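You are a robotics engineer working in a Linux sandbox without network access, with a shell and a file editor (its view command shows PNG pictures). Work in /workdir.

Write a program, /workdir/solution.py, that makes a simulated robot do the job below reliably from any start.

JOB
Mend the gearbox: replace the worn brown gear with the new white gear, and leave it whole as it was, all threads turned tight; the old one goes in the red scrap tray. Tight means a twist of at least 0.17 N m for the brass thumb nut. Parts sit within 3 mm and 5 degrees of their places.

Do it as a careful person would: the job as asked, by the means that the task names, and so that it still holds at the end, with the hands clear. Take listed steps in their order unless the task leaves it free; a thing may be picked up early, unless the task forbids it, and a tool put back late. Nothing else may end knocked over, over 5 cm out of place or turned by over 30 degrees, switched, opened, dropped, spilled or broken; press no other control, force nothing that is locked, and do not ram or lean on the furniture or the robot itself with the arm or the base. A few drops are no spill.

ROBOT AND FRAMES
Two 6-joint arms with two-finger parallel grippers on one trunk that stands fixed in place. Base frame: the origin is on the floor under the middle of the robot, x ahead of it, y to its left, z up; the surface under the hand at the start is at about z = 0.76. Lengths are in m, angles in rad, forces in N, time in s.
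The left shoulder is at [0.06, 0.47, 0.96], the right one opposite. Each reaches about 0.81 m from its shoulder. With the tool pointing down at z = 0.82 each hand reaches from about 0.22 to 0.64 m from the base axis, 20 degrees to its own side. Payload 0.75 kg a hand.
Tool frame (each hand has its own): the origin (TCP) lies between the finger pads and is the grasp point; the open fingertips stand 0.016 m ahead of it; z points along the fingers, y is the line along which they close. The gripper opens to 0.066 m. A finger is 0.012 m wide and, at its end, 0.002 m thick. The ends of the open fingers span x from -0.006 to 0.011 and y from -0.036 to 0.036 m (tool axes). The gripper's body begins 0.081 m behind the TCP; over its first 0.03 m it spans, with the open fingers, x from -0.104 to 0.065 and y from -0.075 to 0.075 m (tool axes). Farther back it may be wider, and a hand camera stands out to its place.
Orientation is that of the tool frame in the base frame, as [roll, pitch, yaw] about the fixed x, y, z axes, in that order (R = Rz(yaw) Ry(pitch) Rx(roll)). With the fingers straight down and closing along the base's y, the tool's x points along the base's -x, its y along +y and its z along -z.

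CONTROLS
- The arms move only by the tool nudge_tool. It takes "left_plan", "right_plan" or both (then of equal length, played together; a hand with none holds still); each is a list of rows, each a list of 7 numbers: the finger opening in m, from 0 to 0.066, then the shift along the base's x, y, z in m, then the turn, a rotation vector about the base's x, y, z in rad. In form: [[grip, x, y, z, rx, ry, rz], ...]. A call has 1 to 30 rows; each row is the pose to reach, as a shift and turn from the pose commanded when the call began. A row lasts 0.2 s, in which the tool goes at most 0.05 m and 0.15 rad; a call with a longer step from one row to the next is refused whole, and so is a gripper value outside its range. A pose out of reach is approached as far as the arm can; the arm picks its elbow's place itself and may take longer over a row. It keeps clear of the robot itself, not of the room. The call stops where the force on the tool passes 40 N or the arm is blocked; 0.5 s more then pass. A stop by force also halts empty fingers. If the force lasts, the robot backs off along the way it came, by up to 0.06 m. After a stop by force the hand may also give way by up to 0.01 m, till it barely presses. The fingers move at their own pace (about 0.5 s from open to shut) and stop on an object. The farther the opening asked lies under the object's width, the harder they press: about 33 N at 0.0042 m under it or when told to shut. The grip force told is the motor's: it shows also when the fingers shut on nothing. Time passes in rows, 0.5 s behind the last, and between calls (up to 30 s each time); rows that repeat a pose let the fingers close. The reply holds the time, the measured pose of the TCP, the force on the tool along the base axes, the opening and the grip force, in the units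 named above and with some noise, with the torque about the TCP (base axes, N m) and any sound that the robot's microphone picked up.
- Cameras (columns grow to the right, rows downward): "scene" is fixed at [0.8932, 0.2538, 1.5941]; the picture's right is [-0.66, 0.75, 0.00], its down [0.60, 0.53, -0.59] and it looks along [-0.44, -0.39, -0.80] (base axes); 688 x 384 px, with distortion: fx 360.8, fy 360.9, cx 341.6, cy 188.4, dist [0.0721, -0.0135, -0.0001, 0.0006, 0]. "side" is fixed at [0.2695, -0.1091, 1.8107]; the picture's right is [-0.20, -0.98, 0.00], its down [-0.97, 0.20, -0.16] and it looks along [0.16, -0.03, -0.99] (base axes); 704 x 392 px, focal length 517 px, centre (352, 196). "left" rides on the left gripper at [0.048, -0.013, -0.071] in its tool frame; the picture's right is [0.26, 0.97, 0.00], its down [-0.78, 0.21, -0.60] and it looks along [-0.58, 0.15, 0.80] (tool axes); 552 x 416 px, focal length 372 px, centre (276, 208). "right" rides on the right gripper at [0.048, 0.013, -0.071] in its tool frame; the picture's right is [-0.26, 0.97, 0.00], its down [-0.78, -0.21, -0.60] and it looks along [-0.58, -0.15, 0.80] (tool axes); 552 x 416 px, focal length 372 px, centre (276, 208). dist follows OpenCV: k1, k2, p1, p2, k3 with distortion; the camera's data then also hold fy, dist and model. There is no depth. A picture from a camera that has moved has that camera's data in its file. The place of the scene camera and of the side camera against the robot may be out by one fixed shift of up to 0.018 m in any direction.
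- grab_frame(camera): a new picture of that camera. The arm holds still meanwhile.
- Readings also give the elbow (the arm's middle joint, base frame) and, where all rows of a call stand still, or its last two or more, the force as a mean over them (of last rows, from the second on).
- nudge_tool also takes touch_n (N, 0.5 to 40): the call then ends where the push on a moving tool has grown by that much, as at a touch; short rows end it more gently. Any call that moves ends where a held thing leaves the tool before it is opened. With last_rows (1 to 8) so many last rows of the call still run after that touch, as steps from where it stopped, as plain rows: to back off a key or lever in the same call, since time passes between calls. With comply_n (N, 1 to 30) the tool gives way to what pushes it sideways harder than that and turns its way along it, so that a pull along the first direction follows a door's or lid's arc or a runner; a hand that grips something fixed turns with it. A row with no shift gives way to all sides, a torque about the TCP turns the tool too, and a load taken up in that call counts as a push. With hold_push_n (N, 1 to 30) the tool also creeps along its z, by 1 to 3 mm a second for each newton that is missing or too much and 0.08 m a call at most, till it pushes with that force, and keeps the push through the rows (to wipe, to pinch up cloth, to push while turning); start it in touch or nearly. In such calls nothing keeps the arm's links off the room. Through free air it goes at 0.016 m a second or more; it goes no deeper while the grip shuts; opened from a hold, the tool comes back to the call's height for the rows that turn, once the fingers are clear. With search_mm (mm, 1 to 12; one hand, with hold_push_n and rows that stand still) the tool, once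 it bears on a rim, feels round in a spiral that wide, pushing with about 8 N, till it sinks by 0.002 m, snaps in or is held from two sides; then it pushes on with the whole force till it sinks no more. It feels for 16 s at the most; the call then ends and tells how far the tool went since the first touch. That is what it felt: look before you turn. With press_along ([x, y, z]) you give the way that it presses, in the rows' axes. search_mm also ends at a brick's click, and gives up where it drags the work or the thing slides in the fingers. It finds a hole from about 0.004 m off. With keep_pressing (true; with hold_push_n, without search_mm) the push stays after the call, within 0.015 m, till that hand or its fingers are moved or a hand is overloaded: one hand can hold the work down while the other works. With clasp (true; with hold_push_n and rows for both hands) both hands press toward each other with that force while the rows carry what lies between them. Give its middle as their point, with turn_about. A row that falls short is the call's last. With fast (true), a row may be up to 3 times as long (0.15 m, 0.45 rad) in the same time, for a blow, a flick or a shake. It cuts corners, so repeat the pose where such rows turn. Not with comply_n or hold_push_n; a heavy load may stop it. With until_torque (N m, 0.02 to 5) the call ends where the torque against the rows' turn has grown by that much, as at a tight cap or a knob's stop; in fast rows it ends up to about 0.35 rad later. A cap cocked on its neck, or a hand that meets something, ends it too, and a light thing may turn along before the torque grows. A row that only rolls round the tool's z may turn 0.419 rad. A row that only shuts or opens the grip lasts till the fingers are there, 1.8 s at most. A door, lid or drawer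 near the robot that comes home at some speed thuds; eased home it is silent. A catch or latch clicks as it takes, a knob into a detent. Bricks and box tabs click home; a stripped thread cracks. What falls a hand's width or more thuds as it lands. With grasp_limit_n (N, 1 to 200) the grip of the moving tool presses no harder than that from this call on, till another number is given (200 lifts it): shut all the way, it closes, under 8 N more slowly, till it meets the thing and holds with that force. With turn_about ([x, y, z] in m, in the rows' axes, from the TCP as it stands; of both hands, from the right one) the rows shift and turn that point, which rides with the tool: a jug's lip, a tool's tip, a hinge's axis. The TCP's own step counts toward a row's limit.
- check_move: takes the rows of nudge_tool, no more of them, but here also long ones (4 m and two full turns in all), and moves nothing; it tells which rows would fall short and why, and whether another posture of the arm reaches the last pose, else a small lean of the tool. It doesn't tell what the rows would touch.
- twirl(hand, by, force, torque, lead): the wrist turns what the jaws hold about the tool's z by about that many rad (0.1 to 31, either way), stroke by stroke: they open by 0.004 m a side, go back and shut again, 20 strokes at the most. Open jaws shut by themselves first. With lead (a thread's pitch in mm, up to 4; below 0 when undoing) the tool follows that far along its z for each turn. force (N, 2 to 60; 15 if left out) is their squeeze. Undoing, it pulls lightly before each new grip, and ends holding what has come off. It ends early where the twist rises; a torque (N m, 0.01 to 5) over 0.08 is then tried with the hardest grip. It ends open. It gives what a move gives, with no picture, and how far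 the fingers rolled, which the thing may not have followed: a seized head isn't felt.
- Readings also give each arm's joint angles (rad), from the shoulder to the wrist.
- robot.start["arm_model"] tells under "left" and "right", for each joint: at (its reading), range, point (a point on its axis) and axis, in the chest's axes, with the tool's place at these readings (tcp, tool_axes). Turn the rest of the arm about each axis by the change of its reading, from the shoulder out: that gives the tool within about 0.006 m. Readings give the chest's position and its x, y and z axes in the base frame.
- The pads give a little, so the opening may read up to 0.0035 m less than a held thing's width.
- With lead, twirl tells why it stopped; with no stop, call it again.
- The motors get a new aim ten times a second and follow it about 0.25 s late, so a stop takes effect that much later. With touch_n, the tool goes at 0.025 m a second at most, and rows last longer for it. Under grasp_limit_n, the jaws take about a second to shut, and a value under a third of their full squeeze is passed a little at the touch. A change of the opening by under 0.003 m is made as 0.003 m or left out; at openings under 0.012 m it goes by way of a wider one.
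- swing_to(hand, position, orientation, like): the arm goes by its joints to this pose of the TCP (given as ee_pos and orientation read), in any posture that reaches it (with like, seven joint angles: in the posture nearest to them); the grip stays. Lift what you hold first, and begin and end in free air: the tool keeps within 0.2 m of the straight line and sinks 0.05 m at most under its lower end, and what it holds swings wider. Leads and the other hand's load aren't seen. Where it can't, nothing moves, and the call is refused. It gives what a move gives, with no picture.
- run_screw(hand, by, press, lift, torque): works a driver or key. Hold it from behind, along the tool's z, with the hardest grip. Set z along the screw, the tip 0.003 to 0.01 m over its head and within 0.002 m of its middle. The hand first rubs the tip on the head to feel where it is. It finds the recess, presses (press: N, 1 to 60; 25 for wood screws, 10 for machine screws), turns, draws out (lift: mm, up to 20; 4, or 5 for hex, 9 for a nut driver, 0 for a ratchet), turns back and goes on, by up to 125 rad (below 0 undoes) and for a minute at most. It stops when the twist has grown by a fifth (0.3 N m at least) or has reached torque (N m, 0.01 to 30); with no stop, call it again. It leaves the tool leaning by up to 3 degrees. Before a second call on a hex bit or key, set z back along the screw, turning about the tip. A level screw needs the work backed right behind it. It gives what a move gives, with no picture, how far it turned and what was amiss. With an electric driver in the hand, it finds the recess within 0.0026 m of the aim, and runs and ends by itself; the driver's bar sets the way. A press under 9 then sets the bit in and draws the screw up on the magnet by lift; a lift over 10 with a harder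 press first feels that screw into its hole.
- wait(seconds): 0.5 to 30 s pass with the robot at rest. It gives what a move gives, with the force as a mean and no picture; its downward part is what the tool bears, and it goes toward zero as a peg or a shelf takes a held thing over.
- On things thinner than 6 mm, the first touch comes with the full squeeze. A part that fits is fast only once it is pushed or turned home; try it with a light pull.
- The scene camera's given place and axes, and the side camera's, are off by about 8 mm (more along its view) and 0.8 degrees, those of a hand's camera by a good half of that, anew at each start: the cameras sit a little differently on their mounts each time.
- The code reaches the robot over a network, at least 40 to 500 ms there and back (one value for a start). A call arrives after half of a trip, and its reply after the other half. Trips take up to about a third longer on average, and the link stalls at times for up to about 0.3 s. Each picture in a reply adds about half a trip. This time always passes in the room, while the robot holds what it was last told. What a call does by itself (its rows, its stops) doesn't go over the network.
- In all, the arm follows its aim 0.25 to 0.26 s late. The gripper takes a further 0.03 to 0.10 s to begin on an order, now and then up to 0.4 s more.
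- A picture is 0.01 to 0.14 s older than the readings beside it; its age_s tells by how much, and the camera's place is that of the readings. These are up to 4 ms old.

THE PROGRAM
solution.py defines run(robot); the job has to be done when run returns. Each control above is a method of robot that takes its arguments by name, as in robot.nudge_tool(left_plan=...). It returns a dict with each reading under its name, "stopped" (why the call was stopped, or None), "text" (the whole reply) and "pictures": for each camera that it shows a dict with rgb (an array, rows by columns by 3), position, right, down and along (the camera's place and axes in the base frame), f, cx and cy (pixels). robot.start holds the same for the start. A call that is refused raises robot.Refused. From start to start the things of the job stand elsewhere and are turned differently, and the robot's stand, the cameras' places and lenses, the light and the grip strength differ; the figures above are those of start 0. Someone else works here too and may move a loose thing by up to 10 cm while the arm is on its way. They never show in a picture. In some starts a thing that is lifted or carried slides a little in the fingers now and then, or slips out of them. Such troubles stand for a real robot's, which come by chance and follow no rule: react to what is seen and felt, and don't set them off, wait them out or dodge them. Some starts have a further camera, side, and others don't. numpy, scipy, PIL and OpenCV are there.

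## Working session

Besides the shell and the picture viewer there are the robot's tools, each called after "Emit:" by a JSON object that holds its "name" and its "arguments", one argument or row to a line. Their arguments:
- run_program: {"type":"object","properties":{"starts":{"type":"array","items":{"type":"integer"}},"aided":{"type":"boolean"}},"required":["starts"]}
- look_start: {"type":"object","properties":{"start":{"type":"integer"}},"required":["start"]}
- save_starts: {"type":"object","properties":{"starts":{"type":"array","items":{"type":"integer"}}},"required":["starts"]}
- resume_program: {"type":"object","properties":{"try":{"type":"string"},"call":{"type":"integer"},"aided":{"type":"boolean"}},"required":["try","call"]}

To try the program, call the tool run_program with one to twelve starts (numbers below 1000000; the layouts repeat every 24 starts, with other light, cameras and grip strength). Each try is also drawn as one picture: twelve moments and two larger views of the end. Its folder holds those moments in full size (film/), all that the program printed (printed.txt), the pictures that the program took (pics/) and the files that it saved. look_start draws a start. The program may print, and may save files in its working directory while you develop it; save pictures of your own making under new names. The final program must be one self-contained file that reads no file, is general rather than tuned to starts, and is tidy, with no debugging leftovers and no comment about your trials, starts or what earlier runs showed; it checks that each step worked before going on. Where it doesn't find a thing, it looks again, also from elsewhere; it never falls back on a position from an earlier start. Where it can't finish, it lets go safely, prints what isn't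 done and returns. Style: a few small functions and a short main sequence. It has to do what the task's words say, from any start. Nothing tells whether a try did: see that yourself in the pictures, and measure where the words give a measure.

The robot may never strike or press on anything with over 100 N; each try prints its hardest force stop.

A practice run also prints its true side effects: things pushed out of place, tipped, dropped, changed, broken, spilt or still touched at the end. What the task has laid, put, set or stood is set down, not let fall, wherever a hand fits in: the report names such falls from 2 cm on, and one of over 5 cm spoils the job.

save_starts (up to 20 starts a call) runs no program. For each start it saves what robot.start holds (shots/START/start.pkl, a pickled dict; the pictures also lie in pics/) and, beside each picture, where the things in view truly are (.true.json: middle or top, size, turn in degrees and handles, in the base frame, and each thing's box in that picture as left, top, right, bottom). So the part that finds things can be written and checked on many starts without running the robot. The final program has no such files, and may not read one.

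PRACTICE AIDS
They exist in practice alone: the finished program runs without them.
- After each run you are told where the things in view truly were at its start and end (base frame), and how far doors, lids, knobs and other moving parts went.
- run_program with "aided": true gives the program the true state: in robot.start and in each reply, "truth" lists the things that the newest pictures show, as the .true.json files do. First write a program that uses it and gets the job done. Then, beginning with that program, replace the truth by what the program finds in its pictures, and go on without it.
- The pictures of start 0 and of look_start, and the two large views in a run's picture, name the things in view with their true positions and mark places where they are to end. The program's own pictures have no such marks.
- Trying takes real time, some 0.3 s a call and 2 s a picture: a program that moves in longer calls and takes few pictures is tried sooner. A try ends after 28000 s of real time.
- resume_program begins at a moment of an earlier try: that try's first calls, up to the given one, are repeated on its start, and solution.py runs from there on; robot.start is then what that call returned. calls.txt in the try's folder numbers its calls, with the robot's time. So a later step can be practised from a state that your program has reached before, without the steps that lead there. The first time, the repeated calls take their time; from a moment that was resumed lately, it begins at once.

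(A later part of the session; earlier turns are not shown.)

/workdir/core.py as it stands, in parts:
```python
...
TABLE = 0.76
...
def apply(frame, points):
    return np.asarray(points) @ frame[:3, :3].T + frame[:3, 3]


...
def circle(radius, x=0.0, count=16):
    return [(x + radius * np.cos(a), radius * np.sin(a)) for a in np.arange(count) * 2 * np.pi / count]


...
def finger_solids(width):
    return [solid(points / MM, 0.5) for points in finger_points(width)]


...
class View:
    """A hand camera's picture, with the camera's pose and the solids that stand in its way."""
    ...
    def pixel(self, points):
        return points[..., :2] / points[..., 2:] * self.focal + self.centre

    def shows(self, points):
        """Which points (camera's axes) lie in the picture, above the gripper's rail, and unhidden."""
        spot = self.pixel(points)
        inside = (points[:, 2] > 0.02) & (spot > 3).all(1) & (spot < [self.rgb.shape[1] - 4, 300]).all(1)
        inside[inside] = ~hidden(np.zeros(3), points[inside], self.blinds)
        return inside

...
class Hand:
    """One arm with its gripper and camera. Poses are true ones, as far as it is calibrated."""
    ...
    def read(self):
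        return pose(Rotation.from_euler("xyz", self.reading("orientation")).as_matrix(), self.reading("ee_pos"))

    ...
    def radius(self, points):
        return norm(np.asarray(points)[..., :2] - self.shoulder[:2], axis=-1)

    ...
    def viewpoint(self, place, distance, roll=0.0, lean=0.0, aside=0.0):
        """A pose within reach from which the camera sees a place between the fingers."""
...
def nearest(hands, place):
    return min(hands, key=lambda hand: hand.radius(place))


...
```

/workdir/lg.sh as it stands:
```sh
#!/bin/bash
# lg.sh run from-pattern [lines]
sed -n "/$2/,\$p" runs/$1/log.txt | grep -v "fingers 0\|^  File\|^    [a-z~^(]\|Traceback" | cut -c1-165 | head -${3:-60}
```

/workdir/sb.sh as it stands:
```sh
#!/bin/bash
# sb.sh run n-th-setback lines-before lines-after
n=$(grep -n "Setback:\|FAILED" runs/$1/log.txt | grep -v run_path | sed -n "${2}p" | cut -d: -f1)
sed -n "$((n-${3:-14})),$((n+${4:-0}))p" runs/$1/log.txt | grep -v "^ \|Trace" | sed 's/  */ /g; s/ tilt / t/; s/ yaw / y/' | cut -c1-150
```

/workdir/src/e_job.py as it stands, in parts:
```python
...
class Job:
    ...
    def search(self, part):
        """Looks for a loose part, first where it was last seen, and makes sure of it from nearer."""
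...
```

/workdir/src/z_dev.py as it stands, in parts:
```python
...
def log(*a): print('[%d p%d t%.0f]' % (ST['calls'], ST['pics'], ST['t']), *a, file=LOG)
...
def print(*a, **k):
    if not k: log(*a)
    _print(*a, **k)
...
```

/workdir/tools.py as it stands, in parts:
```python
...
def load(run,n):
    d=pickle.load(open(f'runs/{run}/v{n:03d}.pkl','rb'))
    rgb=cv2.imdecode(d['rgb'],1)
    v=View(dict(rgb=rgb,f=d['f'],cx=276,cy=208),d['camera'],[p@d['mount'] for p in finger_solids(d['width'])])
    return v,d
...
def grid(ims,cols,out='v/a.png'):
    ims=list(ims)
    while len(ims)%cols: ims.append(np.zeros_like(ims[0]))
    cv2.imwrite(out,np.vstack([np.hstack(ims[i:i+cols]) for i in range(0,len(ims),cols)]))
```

View /workdir/v/a.png

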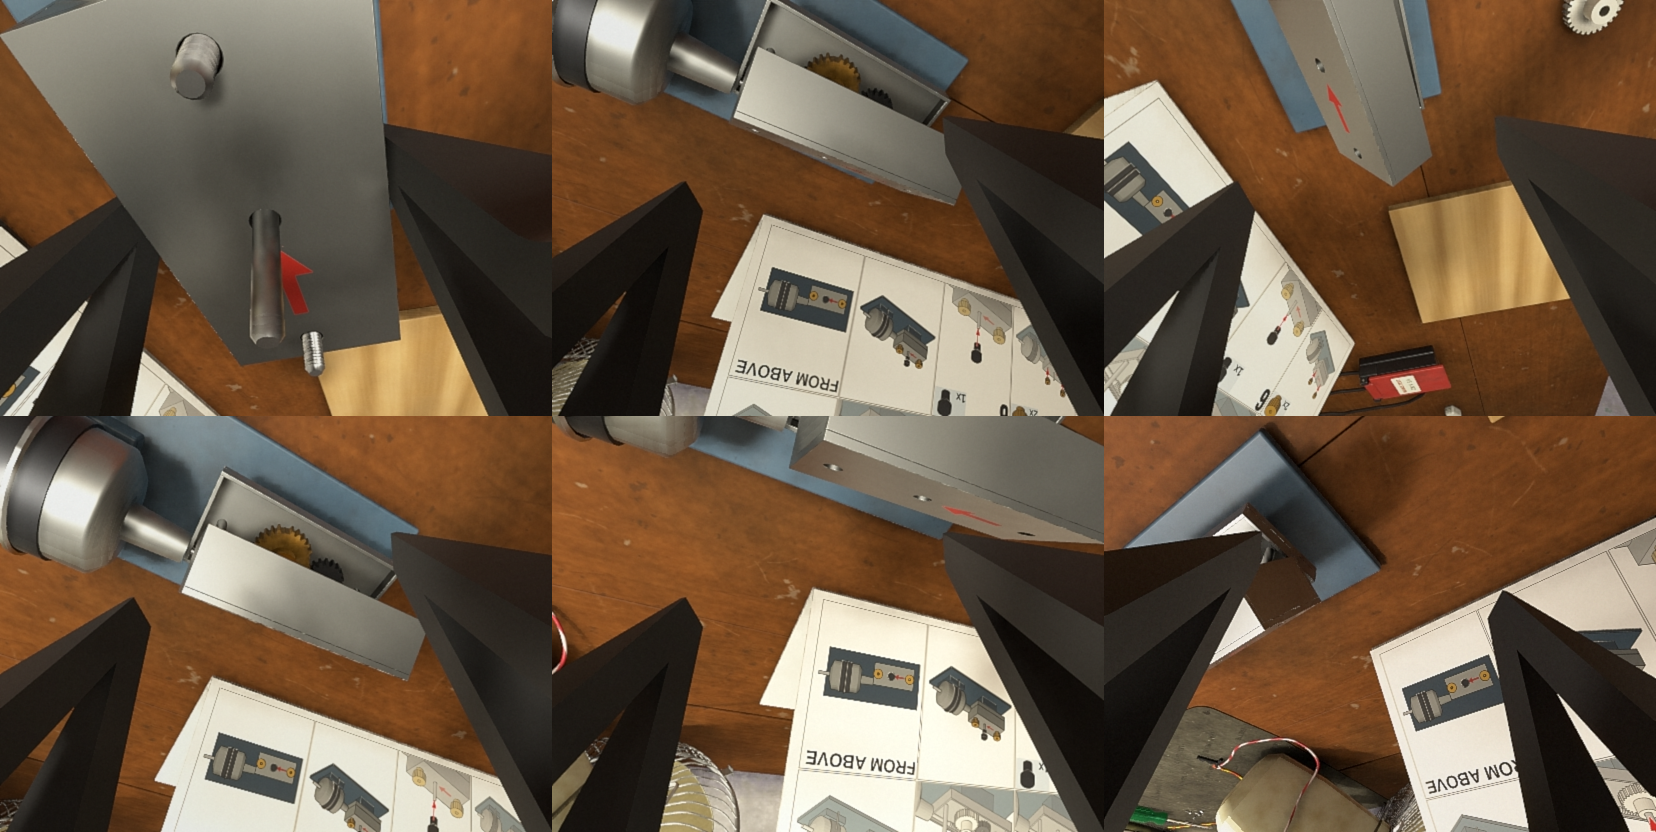

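```bash
cd /workdir; cat drop.py; python - <<'E'
import glob,re
for f in sorted(glob.glob('runs/0[12]*/log.txt')):
    L=open(f).read().split('\n'); step=''
    for i,l in enumerate(L):
        if 'STEP' in l: step=' '.join(l.split()[3:8])
        if 'left the tool' in l or ('slipped' in l and 'Setback:' in l and 'left the tool' not in L[i-1]):
            inj=any('DROP' in x for x in L[max(0,i-4):i])
            if inj: continue
            prev=[x for x in L[max(0,i-8):i] if re.search('line miss|grip |send |settle',x)][-1:]
            nxt=[x for x in L[i:i+5] if re.search('line miss|grip |send |settle',x)][:1]
            g=lambda x: re.sub(' +',' ',x[0])[:22]+' '+re.sub(' +',' ',re.search(r'[GW] \[.*?\]',x[0])[0])+' '+re.search(r'w[\d.]+',x[0])[0] if x else ''
            print(f[5:-8],step,'|',re.search(r'row \d+|slipped',l)[0],'|',g(prev),'|',g(nxt),'|', 'SET' if 'slipped' in L[i+1]+l else '')
E
```

```text
import random, zlib
CHOICE=list(range(2,14)); COUNT=3
_attempt = Job.attempt
def attempt(s, step, *parts):
    ST['step'] = ST.get('step', (RESUME['step'] if RESUME else 0) - 1) + 1
    if 'rng' not in ST:
        ST['rng'] = random.Random(zlib.crc32(next(iter(s.hand.robot.start['pictures'].values()))['rgb'].tobytes()))
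        ST['drops'] = set(ST['rng'].sample(CHOICE, COUNT)); log('DROPS', ST['drops'])
    ST['armed'] = ST['step'] in ST['drops']
    return _attempt(s, step, *parts)
Job.attempt = attempt
_go = Hand.go
def go(s, *targets, **k):
    if not (s.part and ST.get('armed')): return _go(s, *targets, **k)
    rows = [STILL]
    for t in targets: rows += ramp(rows[-1], s.way_to(t), 0.04)
    rows = rows[1:28]
    if len(rows) < 4: return _go(s, *targets, **k)
    ST['armed'] = False; n = ST['rng'].randint(1, len(rows) - 1); part = s.part; s.part = None
    s.send(rows[:n + 1] + rows[n:n + 1], [0] * n + [0.066] * 2); s.part = part
    print('DROP', part.name, 'step', ST['step'], 'at', np.round(s.tool[:3, 3] * 1000), 'G', np.round(apply(inv(ST['job'].box.pose), s.tool[:3, 3]) * 1000))
    s.grip(0)
Hand.go = go
019_start1 STEP 3 take_off thumb nut | row 3 | [81 p35 t167] settle m G [47.1 -0.5 32.3] w36.1 | [83 p35 t172] send {'g G [41.2 13. 33.8] w0.5 | 
019_start2 STEP 4 take_off thumb nut | row 6 | [273 p96 t481] settle  G [-46.6 2.7 37.5] w36.0 | [275 p96 t486] send {' G [-57.1 -9.6 36.8] w0.6 | 
020_start18 STEP 3 take_off thumb nut | row 7 | [238 p88 t428] line mi G [47.2 -0.6 32.2] w35.5 | [241 p88 t434] send {' G [ 31. -16.9 29.5] w0.0 | 
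022_start18 STEP 11 put_on thumb nut | row 8 | [484 p159 t917] send { G [-43. -3. 26.4] w36.2 | [488 p160 t925] send { G [-29.5 -2.5 22. ] w2.9 | 
022_start18 STEP 11 put_on thumb nut | row 6 | [497 p163 t941] line m G [-42.5 -3.8 25.8] w36.0 | [499 p163 t946] send { G [-25.8 4.7 21.6] w0.0 | 
022_start18 STEP 12 put_on thumb nut | row 10 | [649 p201 t1205] line  G [48.1 -1.4 27.7] w35.8 | [651 p201 t1210] send  G [ 39.3 -15. 26.2] w0.0 | 
022_start18 STEP 12 put_on thumb nut | row 6 | [660 p204 t1227] line  G [47. -1.2 24.3] w36.0 | [662 p204 t1232] send  G [64.8 -1.2 22.2] w6.7 | 
022_start2 STEP 11 put_on thumb nut | row 13 | [424 p142 t792] send { G [-42.9 -2.3 26.1] w35.7 | [428 p143 t801] send { G [-56.1 -17. 26.4] w0.0 | 
022_start2 STEP 12 put_on thumb nut | row 9 | [559 p175 t1024] send  G [47.5 -1.6 27. ] w35.7 | [563 p176 t1032] send  G [ 52.1 -16.1 27.5] w0.0 | 
023_start4 STEP 12 put_on thumb nut | row 9 | [660 p188 t1314] line  G [45.6 -0.1 23.6] w36.4 | [665 p188 t1323] grip  G [28.8 0.4 22.5] w36.0 | 
023_start5 STEP 11 put_on thumb nut | row 12 | [642 p192 t1321] line  G [-43.5 -1.4 26.7] w36.3 | [647 p193 t1330] send  G [-46.6 -16.3 23.2] w2.2 | 
023_start5 STEP 11 put_on thumb nut | row 9 | [675 p199 t1373] line  G [-41.4 -1.8 23.8] w36.1 | [680 p199 t1382] grip  G [-46.9 -17.5 22.7] w36.0 | 
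023_start5 STEP 11 put_on thumb nut | row 9 | [688 p202 t1396] line  G [-41.1 -3.1 23.8] w36.0 | [694 p203 t1405] grip  G [-43.2 -15.6 21.5] w36.0 | 
023_start5 STEP 11 put_on thumb nut | row 9 | [742 p216 t1481] line  G [-43.4 -2.3 25.3] w36.0 | [751 p217 t1495] grip  G [-45. -15.4 21.6] w35.9 | 
025_start15 STEP 4 take_off thumb nut | row 6 | [235 p66 t401] grip r  G [-45.2 -0.2 32. ] w46.3 | [240 p67 t410] send {' G [-56.7 -16.4 32.9] w0.0 | 
025_start19 STEP 11 put_on thumb nut | row 6 | [461 p149 t907] line m W [338.2 225.5 801.3] w24.0 | [463 p149 t911] grip l W [378.6 214.4 942.6] w56.3 | SET
026_start102 STEP 4 take_off thumb nut | row 16 | [175 p55 t346] grip r  G [-41.5 -2.8 24.4] w46.0 | [180 p56 t357] send {' G [-36.1 7.5 37.3] w0.0 | 
026_start106 STEP 3 take_off thumb nut | row 5 | [161 p49 t330] line mi G [47.3 -0.8 48.4] w24.0 | [163 p49 t334] grip r  W [ 430.4 -259.6 943.7] w45.8 | SET
027_start24 STEP 5 take_off cover real | row 13 | [270 p70 t473] grip r  G [7.4 0.7 0.8] w55.3 | [273 p71 t478] grip r  G [ 4.8 8.1 54.8] w65.9 | SET
027_start27 STEP 4 take_off thumb nut | row 3 | [303 p88 t654] line mi G [-42.4 -6.1 37.2] w23.5 | [305 p88 t658] grip r  G [-40.7 -5.3 102. ] w56.4 | SET
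027_start28 STEP 10 put_on cover real | row 9 | [357 p110 t731] grip l W [353.3 616. 786.5] w55.1 | [360 p111 t737] grip l W [357.7 617.6 808.3] w65.8 | SET
027_start29 STEP 10 put_on cover real | row 19 | [603 p214 t1174] line  G [30.5 8.8 14.4] w57.4 |  | SET
027_start30 STEP 11 put_on thumb nut | row 6 | [580 p174 t1153] line  G [-44.3 -2.1 30.2] w46.2 | [582 p174 t1158] send  G [-34.3 8.9 34.1] w0.0 | 
027_start33 STEP 4 take_off thumb nut | row 7 | [271 p75 t554] grip r  G [-46.9 -2.2 34.7] w45.6 | [276 p76 t564] send {' G [-58.3 -9.7 34.5] w0.0 | 
027_start34 STEP 5 take_off cover real | row 14 | [262 p72 t471] grip r  G [8.3 0.8 0.3] w55.2 | [265 p73 t476] grip r  G [ 4.4 7.6 57. ] w66.0 | SET
028_start37 STEP 5 take_off cover real | row 21 | [248 p66 t471] grip r  G [8.7 0.8 1.6] w55.1 | [252 p67 t480] grip r  G [ 3.8 4.4 82. ] w66.0 | SET
028_start42 STEP 4 take_off thumb nut | row 6 | [168 p51 t294] line mi G [-44.6 -1.6 27.9] w46.2 | [170 p51 t299] send {' G [-58. -15.3 28.8] w1.1 | 
028_start42 STEP 11 put_on thumb nut | row 29 | [519 p145 t935] line m G [-44. -2.7 29.4] w46.2 | [521 p145 t946] send { G [-37.8 2.5 37.7] w0.0 | 
```

```bash
cd /workdir; for s in 27 42; do echo == $s; ./sb.sh 028_start$s 1 5 22 | grep -v "match box"; done; echo == 41; ./lg.sh 028_start41 "STEP 1 " 70 | grep "spot\|Setback\|FOUND\|PLAN\|STEP"
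```

```text
== 27
[749 p208 t1565] ON PIN thumb nut [-0.15 -0.45 -0.31] 0.83 t0.0
[749 p208 t1565] STEP 13 put_on knob real 2382 cpu 82
[751 p209 t1569] track KNOB 0.64 at [ 437.2 -371.4 752. ] t0.0 y-165.4
[752 p209 t1573] settle miss [ 1.1 -1.9 0.1] r W [ 435.3 -374.1 801.9] z[5.1 1.2] F[2.8 0. 3. ] w36.5
[753 p210 t1573] track KNOB 0.34 at [ 439.2 -371. 748.1] t0.0 y-165.4
[753 p210 t1573] Setback: the knob is not where it was
[754 p210 t1575] grip r W [ 435.2 -374.2 801.5] z[5.1 1.2] F[1.7 0.3 3.2] w46.4 ff 0.1
[755 p210 t1579] line miss [1.8 0.2 0.9] r W [ 433.4 -374.8 842.3] z[5.3 1.2] F[-0.3 -0.6 -5.6] w46.4
[757 p211 t1582] track box 0.80 at [463.3 -55. 841.1] t0.2 y-82.9
[759 p212 t1586] track box 0.69 at [464.2 -53.1 841.3] y-82.7 
[759 p212 t1586] match KNOB 0.19 at [467.1 -60.3 869.1] t0.0 y-82.7
[759 p212 t1586] ON PIN knob [-0.48 1.97 27.81] 0.19 t0.0
[761 p213 t1590] spot knob 0.62 at [ 460.1 -371.9 760.6] t75.8
[763 p214 t1596] spot knob 0.67 at [ 458.5 -371.5 764.3] t75.0
[763 p214 t1596] FOUND knob [ 458.51 -371.51 764.34] t75 G [315.12 -45.97 -76.92]
[763 p214 t1596] spot knob [ 359. -302. 760.]
[763 p214 t1596] spot knob [311. 16. 760.]
[763 p214 t1596] PLAN 1.21 right t75 31.86087893209113 [ 26.91 21.68 129.42 -78.13 22.49 95.25]
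[765 p215 t1609] track KNOB 0.65 at [ 459.5 -371.4 763.2] t75.6 y-179.9
[766 p215 t1613] settle miss [0.5 1.1 0.3] r W [ 423.2 -362.8 800.3] z[ 28.7 -11.6] F[ 0.4 -0.6 3.2] w35.9
[767 p216 t1613] track KNOB 0.69 at [ 458.5 -372. 763.1] t75.4 y-179.9
[768 p216 t1616] settle miss [-0. -0.9 0.5] r W [ 421.8 -365.2 800.4] z[ 28.2 -11.9] F[0.6 0.2 3. ] w35.9
[769 p217 t1616] track KNOB 0.69 at [ 458. -371.8 763.6] t75.5 y-179.9
[770 p217 t1620] line miss [1.2 0.7 0.1] r W [ 433.3 -367.8 781.8] z[ 28.5 -12.1] F[-4.6 -2.5 4.9] w35.9
[771 p217 t1621] grip r W [ 433.7 -367.7 781.8] z[ 28.4 -12. ] F[-6.1 -1.9 2.7] w20.0 ff 32.6
[772 p218 t1621] fit KNOB 0.68 at [ 458.2 -371.4 763.2] t75.4 y-179.9
[772 p218 t1621] hold [-11.9 0.49 28.54] t[41. 0.01]
[773 p218 t1625] line miss [-0.2 0.6 -1.5] r W [ 433.5 -367.2 800.3] z[ 28.3 -11.7] F[ 1.8 1.3 -5.5] w20.0
== 42
[728 p192 t1306] ON PIN thumb nut [-0.38 0.37 0.01] 0.77 t0.0
[728 p192 t1306] STEP 13 put_on knob real 2025 cpu 52
[730 p193 t1309] track KNOB 0.82 at [ 444.8 -377. 758.6] t0.0 y-165.3
[731 p193 t1312] settle miss [ 3. -0.9 1.7] r W [ 438.4 -380.4 810.3] z[16.3 4.3] F[2.1 0.8 3.1] w36.3
[732 p194 t1312] track KNOB 0.10 at [ 450.3 -367.8 766. ] t0.0 y-165.3
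[732 p194 t1312] Setback: the knob is not where it was
[733 p194 t1314] grip r W [ 437.6 -380.5 809.7] z[16.2 4.3] F[ 2.3 -0.1 1.9] w46.2 ff 0.0
[734 p194 t1317] line miss [1.4 0.4 0. ] r W [ 427.7 -383.1 847.9] z[15.9 4.4] F[ 8.3 3.4 -3.8] w46.2
[736 p195 t1320] track box 0.80 at [519. -80.7 842.5] t0.3 y-87.9
[738 p196 t1323] track box 0.64 at [519.6 -80. 842.6] y-88.0 
[738 p196 t1323] match KNOB 0.16 at [522.2 -87.2 870.2] t0.0 y-88.0
[738 p196 t1323] ON PIN knob [-0.78 2.39 27.58] 0.16 t0.0
[740 p197 t1327] spot knob 0.45 at [ 413.8 -325.8 748.6] t23.0
[742 p198 t1332] spot knob 0.55 at [ 403.8 -335.5 760.3] t0.8
[742 p198 t1332] FOUND knob [ 403.85 -335.54 760.28] t1 G [ 251.34 -124.5 -82.36]
[744 p199 t1336] track KNOB 0.83 at [ 404.7 -335.7 758.4] t0.7 y-0.0
[745 p199 t1339] settle miss [-2.6 1.5 -0. ] r W [ 392.7 -336.7 808.4] z[16. 4.3] F[-0.7 1. 2.5] w35.9
[746 p200 t1339] track KNOB 0.83 at [ 404.8 -335.7 758.6] t0.1 y-0.0
[747 p200 t1342] settle miss [0.5 0.1 0.4] r W [ 395.9 -338.1 809. ] z[15.9 4.2] F[0.5 0.2 2.7] w35.9
[748 p201 t1342] track KNOB 0.84 at [ 404.8 -335.7 758.6] t0.1 y-0.0
[749 p201 t1344] line miss [-0.1 0.5 0.2] r W [ 401.3 -336.1 787.7] z[15.7 4.4] F[-5.8 -2.7 3.2] w35.9
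[750 p201 t1346] grip r W [ 401.5 -336.7 787.4] z[15.8 4.1] F[-6.3 -3.1 2.2] w20.4 ff 32.7
[751 p202 t1346] fit KNOB 0.81 at [ 404.7 -335.9 758.6] t0.4 y-0.0
[751 p202 t1346] hold [ 5.14 0.01 28.56] t[-16.14 0.11]
[752 p202 t1348] line miss [-0.6 -0.6 -1.9] r W [ 401. -337.3 805.6] z[15.6 4.2] F[-0.7 -0.3 -6.3] w20.4
[754 p203 t1352] fit KNOB 0.81 at [529.7 -85.6 913. ] t1.5 y76.3
[754 p203 t1352] hold [ 5.23 0.09 28.42] t[-16.04 0.14]
[754 p203 t1352] track box 0.63 at [520.2 -79.2 842.6] y-87.2 
== 41
[34 p17 t54] STEP 1 stage new gear real 79 cpu 8
[37 p18 t62]       spot new gear 0.27 at [599.9 -62.1 769.7] tilt 24.7
[39 p19 t67]       spot new gear 0.15 at [642.5 113.9 771.5] tilt 20.8
[42 p20 t77]       spot new gear 0.25 at [572.6 -78.  770.3] tilt 22.0
[45 p21 t87]       spot new gear 0.04 at [499.  301.4 785.9] tilt 129.0
[48 p22 t95]       spot new gear 0.18 at [ 496.1 -151.4  869.8] tilt 128.3
[51 p23 t104]       spot new gear 0.39 at [575.5 344.1 772.3] tilt 25.5
[54 p24 t112]       spot new gear 0.31 at [ 470.3 -272.2  769.3] tilt 28.2
[57 p25 t120]       spot new gear 0.27 at [500.2 317.7 766.6] tilt 26.4
[60 p26 t128]       spot new gear 0.27 at [ 508.6 -312.9  785.7] tilt 129.4
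[63 p27 t135]       spot new gear 0.07 at [606.3 513.  782.2] tilt 89.8
[66 p28 t142]       spot new gear 0.24 at [ 474.3 -278.9  779.9] tilt 133.3
[69 p29 t149]       spot new gear 0.10 at [506.2 575.4 771.4] tilt 21.4
[72 p30 t155]       spot new gear 0.19 at [ 606.9 -498.4  780.3] tilt 128.4
[75 p31 t162]       spot new gear 0.38 at [643.4 693.6 765.4] tilt 0.6
[78 p32 t169]       spot new gear 0.04 at [ 230.5 -544.9  780.9] tilt 88.0
[81 p33 t176]       spot new gear 0.22 at [236.  748.6 781.6] tilt 85.8
[84 p34 t183]       spot new gear 0.20 at [ 579.7 -748.5  769.3] tilt 22.5
[86 p35 t189]       spot new gear 0.16 at [ 237.  -739.5  779. ] tilt 94.4
[86 p35 t189] Setback: the new gear can't be found
[91 p36 t202]       spot new gear 0.28 at [631.1 131.  768.4] tilt 26.6
[93 p37 t207]       spot new gear 0.20 at [637.7 117.4 766. ] tilt 32.1
[96 p38 t217]       spot new gear 0.28 at [314.5  24.8 782.5] tilt 89.4
[99 p39 t227]       spot new gear 0.05 at [501.6 304.7 785.2] tilt 128.6
[102 p40 t236]       spot new gear 0.16 at [ 466.4 -276.   792.5] tilt 93.8
[105 p41 t246]       spot new gear 0.38 at [593.5 348.6 760.2] tilt 2.2
[108 p42 t256]       spot new gear 0.30 at [ 469.9 -269.5  771. ] tilt 27.3
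[111 p43 t265]       spot new gear 0.28 at [495.6 323.3 769.8] tilt 20.4
[114 p44 t273]       spot new gear 0.21 at [ 509.  -311.9  785.5] tilt 129.4
[120 p46 t288]       spot new gear 0.26 at [ 474.  -278.4  779.4] tilt 133.3
[123 p47 t296]       spot new gear 0.11 at [503.7 572.5 768. ] tilt 2.0
[126 p48 t303]       spot new gear 0.18 at [ 604.9 -498.8  781.8] tilt 130.3
[129 p49 t311]       spot new gear 0.27 at [645.3 685.2 772.9] tilt 20.2
[135 p51 t324]       spot new gear 0.24 at [236.  770.1 786.9] tilt 85.3
[138 p52 t331]       spot new gear 0.21 at [ 594.4 -748.6  772.3] tilt 120.7
[140 p53 t336]       spot new gear 0.16 at [ 237.9 -755.4  784.3] tilt 95.0
[140 p53 t336] Setback: the new gear can't be found
[145 p54 t351]       spot new gear 0.23 at [639.6 125.  781.5] tilt 89.8
[147 p55 t356]       spot new gear 0.18 at [634.6 139.2 770.9] tilt 20.0
[150 p56 t366]       spot new gear 0.49 at [305.4  42.5 778.6] tilt 179.4
[152 p57 t372]       spot new gear 0.86 at [305.6  44.2 767.3] tilt 0.1
[152 p57 t372]    FOUND new gear [305.64  44.16 767.27] tilt 0 G [-154.66 -204.77  -74.58]
[152 p57 t372]   spot new gear [ 338. -164.  760.]
[152 p57 t372]   spot new gear [314. -59. 760.]
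[152 p57 t372]    PLAN 0.32 right tilt 0 8.720040505706741 [64.27 48.01 65.73 -1.6  60.84 -1.42]
[169 p63 t404] STEP 2 take_off knob real 613 cpu 133
```

```bash
cd /workdir; for r in runs/028_*; do echo -n "${r#runs/028_start}: "; grep "STEP" $r/log.txt | sed 's/.* t\([0-9]*\)\].*/\1/' | awk 'NR>1{printf "%4d ", $1-p} {p=$1} END{print ""}'; done
```

```text
24:   52   59   33  123  143   36   36   41   49   43   42  251  229   48 
27:   64  195   38  157  243   37   50   42   42   53   51  327  266  145 
28:   80   10   36  155  157   42   45   50   53   49   56  245  278   48 
34:   52   62   37  136  134   36   35   36   40   45   54  231  214   51 
36:   58   43   35  129  128   37   36   38   42   44   41  249  218   46 
37:   58   55   41  144  156 
38:   52   63   37  123  129   36   35   35   42   35   45  237  217   36 
39:   59   74   41  142  175   39   37   49   58   68   50  404  247   42 
40:   55   64   33  138  179   36   36   41   46   54   58  283  279   51 
41:   54  350   34  120  137   39   35   39   35   45   45  251  214   36 
42:   56   43   38  127  200   40   32   41   36   63   46  355  229   71 
43:   64   15   30  132  132   35   34   39   34   34   49  202  231   43 
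```

```bash
cd /workdir; python - <<'E'
import pickle,cv2,numpy as np
from tools import *
ims=[]
for n in (18,19,20,21,38,56):
    v,d=load('028_start41',n); im=v.rgb[:,:,::-1].copy()
    p=v.pixel(apply(inv(v.camera),np.array([[0.3056,0.044,0.775]])))[0]
    cv2.circle(im,tuple(p.astype(int)),30,(0,255,0),1); cv2.putText(im,'%d %s'%(n,d['side']),(5,20),0,.7,(0,255,255),2); ims.append(im)
grid(ims,3)
E
./lg.sh 028_start27 "STEP 2 " 32 | tail -14; grep -n "spot thumb\|spot knob\|spot cover\|spot collar" runs/028_start27/log.txt | head -8
```

```text
[127 p50 t293]     grip r W [ 456.4 -373.2  787.2] z[6.3 1.7] F[ 1.7 -0.1  3.4] w46.4 ff 0.2
[128 p50 t297]     line miss [2.1 0.2 0.2] r W [ 454.1 -374.2  827.2] z[6.8 1.7] F[-0.4 -0.5 -5.5] w46.4
[129 p51 t297]       track KNOB 0.14 at [ 453.  -371.8  768.4] tilt 1.8 yaw -165.4
[129 p51 t297] STEP 3 take_off thumb nut real 392 cpu 52
[131 p52 t301]       track box 0.81 at [465.9 -55.1 841.8] tilt 0.1 yaw -84.0
[134 p53 t305]       track box 0.85 at [466.9 -54.  841.9] yaw -84.0 
[135 p53 t308]     settle miss [-0.3 -1.8 -1.5] r G [47.8 -0.5 44.6] z[ 0.  -0.1] F[-0.2 -1.   2.5] w35.9
[136 p54 t308]       track box 0.84 at [466.3 -54.6 841.8] yaw -84.0 
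[137 p54 t312]     line miss [ 1.3 -1.2  0.5] r G [47.3  1.2 24.6] z[ 0.1 -0. ] F[1.4 0.1 3.2] w35.9
[138 p54 t313]     grip r G [47.4  1.  24.4] z[ 0.2 -0.1] F[1.3 0.1 2.9] w35.9 ff 0.0
[141 p55 t316]       track box 0.78 at [466.2 -54.9 841.7] yaw -84.1 
[141 p55 t316]       match NUT 0.72 at [ 470.9 -100.8  841.4] tilt 0.1 yaw -84.1
[141 p55 t316]    ON PIN thumb nut [ 0.05 -0.09 -0.37] 0.72 tilt 0.1
[142 p55 t318]    NUT -0.37 [-3.04 -0.35 -2.39] [-0.17  0.3  -0.06]
126:[122 p49 t281]   spot knob [ 455. -371.  760.]
205:[202 p63 t437]   spot thumb nut [ 377. -329.  760.]
334:[326 p87 t679]   spot thumb nut [ 530. -371.  760.]
352:[345 p93 t718]   spot cover [ 359. -452.  760.]
377:[369 p102 t768]   spot collar [ 299. -314.  760.]
877:[761 p213 t1590]       spot knob 0.62 at [ 460.1 -371.9  760.6] tilt 75.8
878:[763 p214 t1596]       spot knob 0.67 at [ 458.5 -371.5  764.3] tilt 75.0
880:[763 p214 t1596]   spot knob [ 359. -302.  760.]
```

View /workdir/v/a.png

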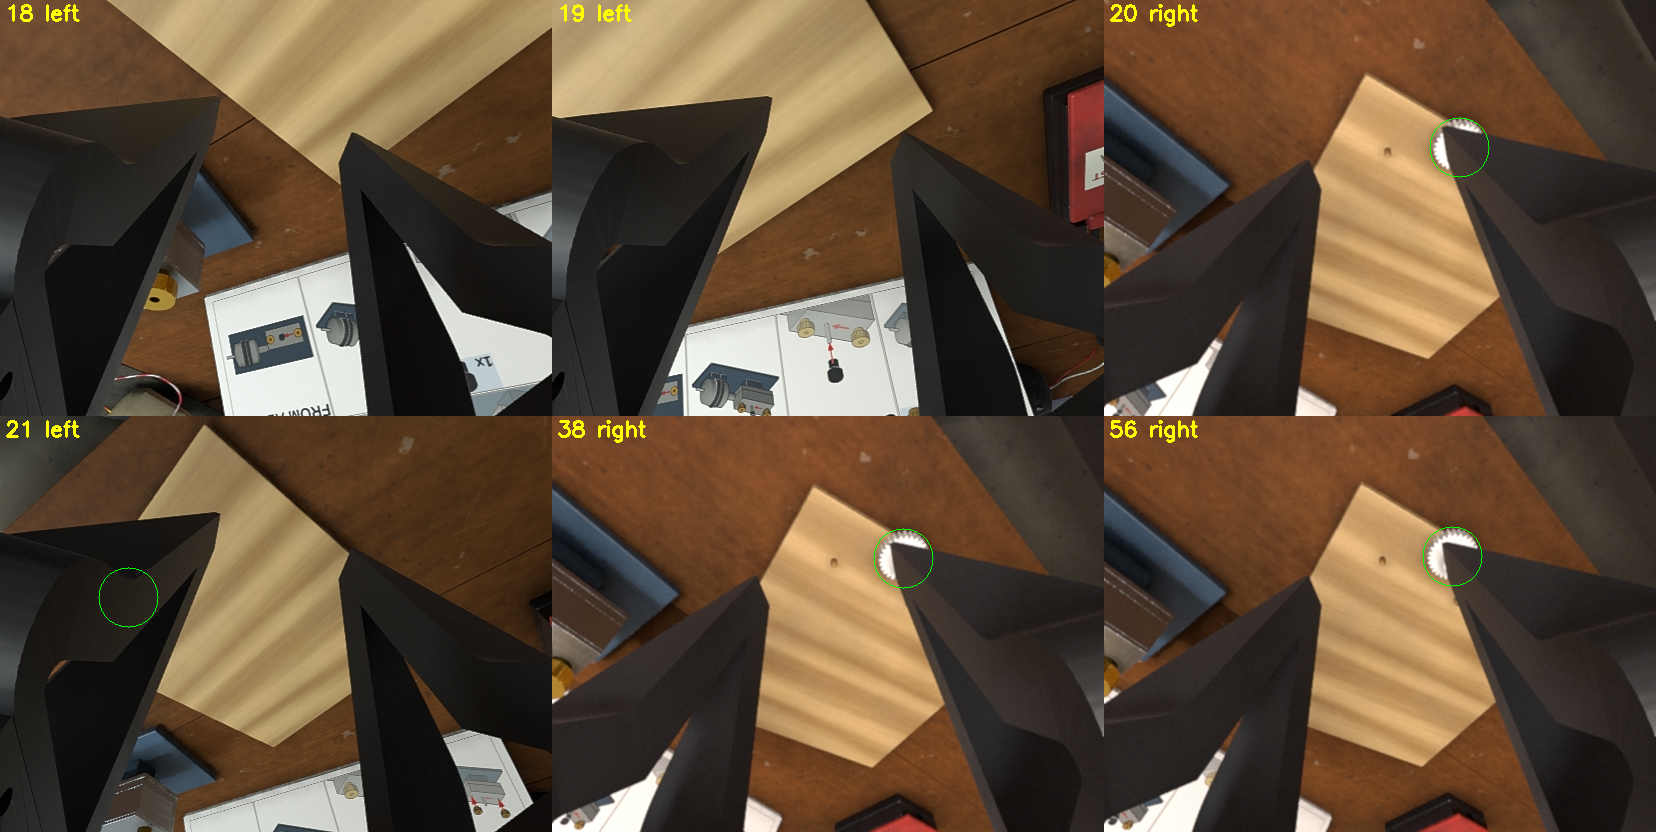

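```bash
cd /workdir; ./lg.sh 028_start27 "STEP 2 " 22 | cut -c1-140| tail -14; python - <<'E'
import pickle,cv2,numpy as np
from tools import *
ims=[]
for n in (49,50,51):
    v,d=load('028_start27',n); ims.append(v.rgb[:,:,::-1].copy())
grid(ims,3)
E
grep -h -A1 "line miss" runs/02[5678]*/log.txt | grep -B1 -A0 "track \(KNOB\|NUT\|COLLAR\|GEAR\) 0.[0-4]" | grep track | wc -l
```

```text
[120 p48 t278]     grip r G [ 8.8  0.2 43.2] z[-6.2 -0.1] F[9.  8.8 6.9] w20.5 ff 32.8
[121 p49 t278]       fit KNOB 0.72 at [467.9 -63.  860.2] tilt 0.1 yaw -84.1
[121 p49 t278]     hold [ 2.11  0.13 24.52] tilt [-6.16  0.03]
[122 p49 t281]       SOUND ['heard: pop'] [('heard', 'pop')]
[122 p49 t281]     line miss [ 3.5  4.  12.1] r G [ 5.   4.1 74.7] z[-6.9  1. ] F[-5.4 -4.1 -4.3] w20.3
[122 p49 t281]   spot knob [ 455. -371.  760.]
[124 p50 t286]       fit KNOB 0.70 at [ 454.1 -365.7  807.3] tilt 2.6 yaw -164.5
[124 p50 t286]     hold [ 2.48  0.18 24.23] tilt [-6.19  0.02]
[125 p50 t290]     line miss [ 1.6 -1.   2.5] r W [ 456.5 -372.2  787.9] z[6.4 2. ] F[-2.1  0.3  1.9] w20.5
[126 p50 t292]     send {'hold_push_n': 1, 'press_along': [0, 0, -1]} r W [ 456.3 -372.4  787.7] z[6.3 1.9] F[-0.4  1.1  2.7] w20.5 M[-0.02 
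[127 p50 t293]     grip r W [ 456.4 -373.2  787.2] z[6.3 1.7] F[ 1.7 -0.1  3.4] w46.4 ff 0.2
[128 p50 t297]     line miss [2.1 0.2 0.2] r W [ 454.1 -374.2  827.2] z[6.8 1.7] F[-0.4 -0.5 -5.5] w46.4
[129 p51 t297]       track KNOB 0.14 at [ 453.  -371.8  768.4] tilt 1.8 yaw -165.4
[129 p51 t297] STEP 3 take_off thumb nut real 392 cpu 52
4
```

View /workdir/v/a.png

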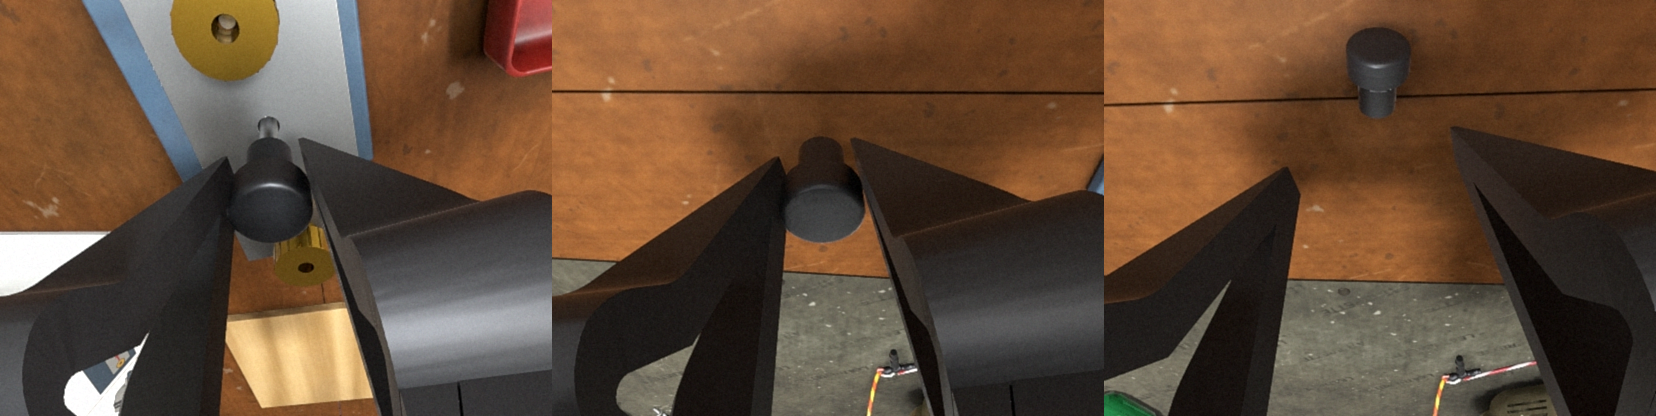

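```bash
cd /workdir; cat > /tmp/rel.py <<'E'
import glob,re,sys,numpy as np
V=lambda s: np.array(s.split(),float)
rows=[]
for f in sorted(glob.glob('runs/%s*/log.txt'%sys.argv[1])):
    L=[l for l in open(f).read().split('\n') if 'SOUND' not in l]; box=None
    for i,l in enumerate(L):
        m=re.search(r'track box .* at \[(.*?)\]',l)
        if m: box=V(m[1])[2]
        if "send {'hold_push_n': 1," in l and ' W [' in l and 'grip' in L[i+1] and 'track' in L[i+3]:
            j=i
            while 'hold [' not in L[j]: j-=1
            m=re.search(r'hold \[(.*?)\] tilt \[(.*?)\]',L[j]); h=V(m[1])
            g=lambda l:(V(re.search(r'W \[(.*?)\]',l)[1]),V(re.search(r' z\[(.*?)\]',l)[1]))
            try: (p0,_),(p,zz)=g(L[j+1]),g(l)
            except: continue
            lean=np.arcsin(np.linalg.norm(np.radians(zz))); 
            t=re.search(r'track (\w+) ([\d.]+) at \[(.*?)\]',L[i+3]); pitch=np.radians(V(m[2])[0])
            foot=p[2]-(h[2]*np.cos(pitch)-h[0]*np.sin(pitch))
            rows.append((f[5:-8],t[1],float(t[2]),foot,V(t[3])[2],p0[2]-p[2],box-86,i-j-1))
import collections
for name in 'KNOB','NUT','COVER','COLLAR','GEAR':
    R=[r for r in rows if r[1]==name and r[2]>.5]; d=np.array([r[3]-r[4] for r in R])
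    print(name,len(R),'fall',np.percentile(d,[5,25,50,75,95,100]).round(1),'press',np.percentile([r[5] for r in R],[5,50,95]).round(1),'table',np.percentile([r[4] for r in R],[0,5,50,95,100]).round(1),'table-box',np.percentile([r[4]-r[6] for r in R],[0,5,50,95,100]).round(1))
print([ (r[0],r[1],r[2],round(r[3],1)) for r in rows if r[2]<=.5])
R=[r for r in rows if r[2]>.5 and r[1]!='GEAR']
for r in sorted(R,key=lambda r:r[4]-r[3])[:12]: print(r[0],r[1],np.round(r[2:],1))
E
python /tmp/rel.py '02[5678]'
```

```text
KNOB 43 fall [-1.9 -1.   0.6  1.5  2.9  4.3] press [0.6 1.3 2.2] table [756.  757.3 759.2 761.3 762.6] table-box [0.6 1.4 3.2 4.  4.2]
NUT 84 fall [-0.2  0.6  1.6  3.4  6.4  8.8] press [0.  1.1 2.3] table [754.7 755.6 758.  759.9 761.6] table-box [-0.1  0.2  1.6  2.6  6.3]
COVER 41 fall [0.  1.1 1.9 3.2 4.3 5.8] press [0.  1.  1.5] table [754.1 754.8 756.9 758.8 759.3] table-box [-1.7 -1.2  0.8  1.7  2.5]
COLLAR 42 fall [0.3 1.6 3.  3.9 6.5 7.3] press [0.  1.1 2.5] table [755.  755.3 757.2 758.7 758.9] table-box [-1.2 -0.7  0.9  2.   2.2]
GEAR 86 fall [-0.9  0.9  2.6  4.5  7.7 10. ] press [0.3 1.5 3. ] table [754.1 758.6 761.4 763.6 765.7] table-box [ 0.2  1.7  5.   8.3 10.3]
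[('025_start21', 'NUT', 0.38, np.float64(756.7)), ('027_start35', 'KNOB', 0.2, np.float64(765.0)), ('028_start27', 'KNOB', 0.14, np.float64(763.3)), ('028_start40', 'GEAR', 0.4, np.float64(769.1))]
027_start32 NUT [  0.9 764.4 755.6   1.1 753.8   1. ]
027_start32 NUT [  0.8 763.4 754.7   1.1 754.1   1. ]
028_start28 COLLAR [9.000e-01 7.634e+02 7.561e+02 6.000e-01 7.560e+02 1.000e+00]
028_start40 NUT [  0.9 763.1 755.8   1.7 754.2   1. ]
028_start40 NUT [  0.8 763.4 756.3   1.2 754.2   1. ]
025_start22 COLLAR [  0.9 763.4 756.4   2.5 756.7   1. ]
028_start40 COLLAR [7.000e-01 7.624e+02 7.559e+02 5.000e-01 7.537e+02 1.000e+00]
027_start32 COLLAR [  0.8 761.8 755.3   2.2 753.6   1. ]
025_start14 NUT [9.000e-01 7.625e+02 7.561e+02 6.000e-01 7.554e+02 1.000e+00]
025_start16 NUT [9.000e-01 7.638e+02 7.576e+02 1.000e-01 7.561e+02 1.000e+00]
027_start29 COLLAR [  0.9 763.5 757.3   1.5 757.5   1. ]
028_start40 COVER [  0.9 760.9 755.1   1.8 753.8   1. ]
```

```bash
cd /workdir; ls shots | head -3; cat > /tmp/cov.py <<'E'
import sys; sys.path.insert(0,'/workdir')
from tools import *
import glob
st=pickle.load(open(sorted(glob.glob('shots/*/start.pkl'))[0],'rb'))
class R: start=st
hands=[Hand(R,'right'),Hand(R,'left')]
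pts=np.array([(x,y,TABLE+.012) for x in np.arange(.2,.641,.02) for y in np.arange(-.7,.71,.02)])
def cover(places,opening,dist=.27,main=0):
    n=np.zeros(len(pts),int)
    for place in places:
        h=nearest(hands,place) if hands[main].radius(place)>.6 else hands[main]
        T=h.viewpoint(place,dist); v=View(dict(rgb=np.zeros((416,552,3),np.uint8),f=372,cx=276,cy=208),T@h.mount,[p@h.mount for p in finger_solids(opening)])
        ok=np.ones(len(pts),bool)
        for d in [(0,0),(.015,0),(-.015,0),(0,.015),(0,-.015)]: ok&=v.shows(apply(inv(v.camera),pts+[*d,0]))
        n+=ok&(norm(pts-v.camera[:3,3],axis=1)<1.7*(v.camera[2,3]-TABLE))
    return n.reshape(23,-1)
def show(n): print('\n'.join('%.2f '%(.2+.02*i)+''.join(str(k) if k else '.' for k in r[::-1]) for i,r in list(enumerate(n))[::-1]))
P=[(x,y,TABLE) for x in (0.33,0.47) for y in np.arange(-0.64,0.7,0.16)]
show(cover(P,.036)); print(); show(cover(P,.066)); print()
P=[(x,y,TABLE) for k,x in enumerate((0.3,0.42,0.54)) for y in np.arange(-0.64,0.7,0.16)+0.08*(k%2)]
show(cover(P,.066))
E
python /tmp/cov.py
```

```text
0
1
10
0.64 11.......1111.....12111......111.........2......11121.....1111.......11
0.62 11.....111111.....121111....22222.....11221....111121.....111111.....11
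0.60 111.....11111.....122111...12222221.1111221....111221.....11111.....111
0.58 111.....12111.....12221...11222222...111222.....12221.....11121.....111
0.56 111.....11311.....12222....12222211...12222.....22221.....11311.....111
0.54 1111.....2322.....12221....11222111....32221....12221.....2232.....1111
0.52 1111....123231....122311...111211111..122221...113221....132321....1111
0.50 2111...11333311...2334111.1111111111111232211.1114332...11333311...1112
0.48 22221.12223331112224333222111121.11111133211122233342221113332221.12222
0.46 12222223123332222222233221111122111112332111112233222222223332132222221
0.44 12222221233332222112333432222322211122322312223433321122223333212222221
0.42 2222211133233..11112333311223333222321233321211333321111..3323311122222
0.40 22211111232221.....12221..21333444231233333.1..12221.....12223211111222
0.38 2221.1111212211...1122211..12334432.12332211..1122211...1122121111.1222
0.36 2111..1111122111..22221111111233221112122111111112222..1112211111..1112
0.34 22221111.112211122221111111111..11111111.111111111122221112211.11112222
0.32 .2222221.112222222211..111111.....11111...111111..112222222211.1222222.
0.30 .12222111111122221111...1111.......111.....1111...11112222111111122221.
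0.28 1112211111111....111111111221.....111.....122111111111....1111111122111
0.26 1111111111...........11111111111.111...11111111111...........1111111111
0.24 1111.11..................1...111221..11111...1..................11.1111
0.22 111...........................2222...1111...........................111
0.20 11............................111....................................11

0.64 11111....11111111111111...111111111......1111...11111111111111....11111
0.62 11111.111111111111111111112222222111..111212211111111111111111111.11111
0.60 11111111111111111112111111222222222111111211211111121111111111111111111
0.58 11111211111111111112211111322222223321112221211111221111111111111211111
0.56 112111111111111.111222111322222223333211222112111222111.111111111111211
0.54 122111111131111.211222211222222222333212222111112222112.111131111111221
0.52 222111.112323221121222223222322232212222223111222222121122323211.111222
0.50 22221111233333221223332211223333331112224331111223332212233333211112222
0.48 32221123322333321234343222123344321111244322122234343212333322332112223
0.46 23333323222333332332243222233444332112243433222234223323333322232333332
0.44 22333332223233332222333322234332333122223333222333322223333232223333322
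0.42 22233122232321111222333222443332234431223323422233322211112323222133222
0.40 222221222322211..1112222124233332444332333313212222111..112223222122222
0.38 222112112212221.111122222322222355434443221112222221111.122212211211222
0.36 21111112211222211111222232222233333333222111112222211111222211221111112
0.34 21111112111222221122122322222222222122221111111222122112222211121111111
0.32 12222111111222222221111111122222211111211111111111112222222211111122221
0.30 11222211111112222111111.11111121111111..1111111.11111122221111111222211
0.28 1112211111111....111111...1111...1111....1111...111111....1111111122111
0.26 1111111111...........111111111....11.....111111111...........1111111111
0.24 1111.11..................1...11..11.....11...1..................11.1111
0.22 111...........................1121....111...........................111
0.20 11.............................11....................................11

0.64 11111211121111111112211112112222223331111221121111221111111112111211111
0.62 111111122311111.111222111112222222232211222111111222111.111113221111111
0.60 111112122231111.112334422122222233212332222111224433211.111132221211111
0.58 11112212234332212223343322332223332323332222222334332221223343221221111
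0.56 11222222333333322223343333223333323332333332233334332222333333322222211
0.54 23322223321333342334333233222234443334443322233233343324333312332222332
0.52 33333432221333344332233233322234433333444222333233223344333312223333332
0.50 43333432221233443322222244422433333333333422444222222334433212222333333
0.48 34334322221222232332132233335544333332244553333223123323222212222233332
0.46 33423333222122332333232222223345544233355332222223233323322122233321322
0.44 33232233322223332332233233323344542223333232333233223323332222333222122
0.42 22231233333433232332233222343443343223233434322233223323233433333212111
0.40 22222223343422211333333322234333333522333333222333333311222434332222111
0.38 33222123343332211222444322232333334342333322222344422211223334332122222
0.36 322222223323331.111122233343222334333433221233332221111.133323322222222
0.34 22222212211222211111222223333332444344423222222222211111222211221222222
0.32 12222112111222211112122232222322225552222211112222121111222211121122221
0.30 12311112111222221222112322222222223332221111111221122212222211121111321
0.28 11222221111112222211111.11122222111111111111111.11111222221111112222211
0.26 112222111111111.1111111..1111111111111..111111..1111111.111111111222211
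0.24 111221111111.......11111..1111...1111....1111..11111.......111111122111
0.22 111111111.............11111.11....11.....11.11111.............111111111
0.20 111..........................111.11....111..........................111
```

```bash
cd /workdir; python - <<'E'
import pickle,cv2,numpy as np
from tools import *
ims=[]
for run,ns in (('027_start24',(72,73,74)),('027_start34',(74,75,76))):
  for n in ns:
    v,d=load(run,n); im=v.rgb[:,:,::-1].copy(); cv2.putText(im,'%s %d'%(run,n),(5,20),0,.7,(0,255,255),2); ims.append(im)
    print([ (t['name'],{k:x for k,x in t.items() if k not in('name','box')}) for t in d['truth'] if 'cover' in t['name']])
grid(ims,3)
v,d=load('028_start37',70); print([t for t in d['truth'] if 'cover' in t['name']])
E
grep -n "DROP cover" -A0 runs/027*/printed.txt
```

```text
[('gearbox cover', {'centre': [0.523, -0.118, 0.846], 'size': [0.115, 0.056, 0.03], 'yaw': -105.0, 'tilt': 12, 'foot_top_z': [0.822, 0.871]})]
[('gearbox cover', {'centre': [0.522, -0.118, 0.846], 'size': [0.115, 0.056, 0.03], 'yaw': -105.0, 'tilt': 13, 'foot_top_z': [0.821, 0.872]})]
[('gearbox cover', {'centre': [0.524, -0.117, 0.846], 'size': [0.115, 0.056, 0.03], 'yaw': -105.0, 'tilt': 6, 'foot_top_z': [0.826, 0.866]})]
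[('gearbox cover', {'centre': [0.47, -0.135, 0.849], 'size': [0.115, 0.056, 0.03], 'yaw': -93.0, 'tilt': 55, 'foot_top_z': [0.811, 0.886]})]
[('gearbox cover', {'centre': [0.47, -0.135, 0.849], 'size': [0.115, 0.056, 0.03], 'yaw': -93.0, 'tilt': 55, 'foot_top_z': [0.811, 0.886]})]
[('gearbox cover', {'centre': [0.47, -0.135, 0.849], 'size': [0.115, 0.056, 0.03], 'yaw': -93.0, 'tilt': 55, 'foot_top_z': [0.811, 0.886]})]
[{'name': 'gearbox cover', 'centre': [0.489, -0.068, 0.85], 'size': [0.115, 0.056, 0.03], 'yaw': -89.0, 'tilt': 55, 'foot_top_z': [0.816, 0.883]}]
runs/027_start25/printed.txt:5:DROP cover step 10 at [427. 635. 873.] G [-533.   85.   30.]
--
runs/027_start26/printed.txt:1:DROP cover step 10 at [ 491. -195.  940.] G [48.  9. 98.]
--
runs/027_start27/printed.txt:4:DROP cover step 10 at [475. -68. 933.] G [14.  8. 92.]
--
runs/027_start28/printed.txt:6:DROP cover step 10 at [412. 386. 942.] G [-238.  -33.  100.]
--
runs/027_start29/printed.txt:5:DROP cover step 10 at [ 459. -397.  942.] G [324.  30.  99.]
--
runs/027_start31/printed.txt:3:DROP cover step 5 at [454. 506. 953.] G [-337.  -57.  109.]
--
runs/027_start32/printed.txt:3:DROP cover step 5 at [ 465. -447.  954.] G [304. -57. 115.]
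--
runs/027_start35/printed.txt:3:DROP cover step 5 at [ 434. -307.  952.] G [220. -51. 110.]
```

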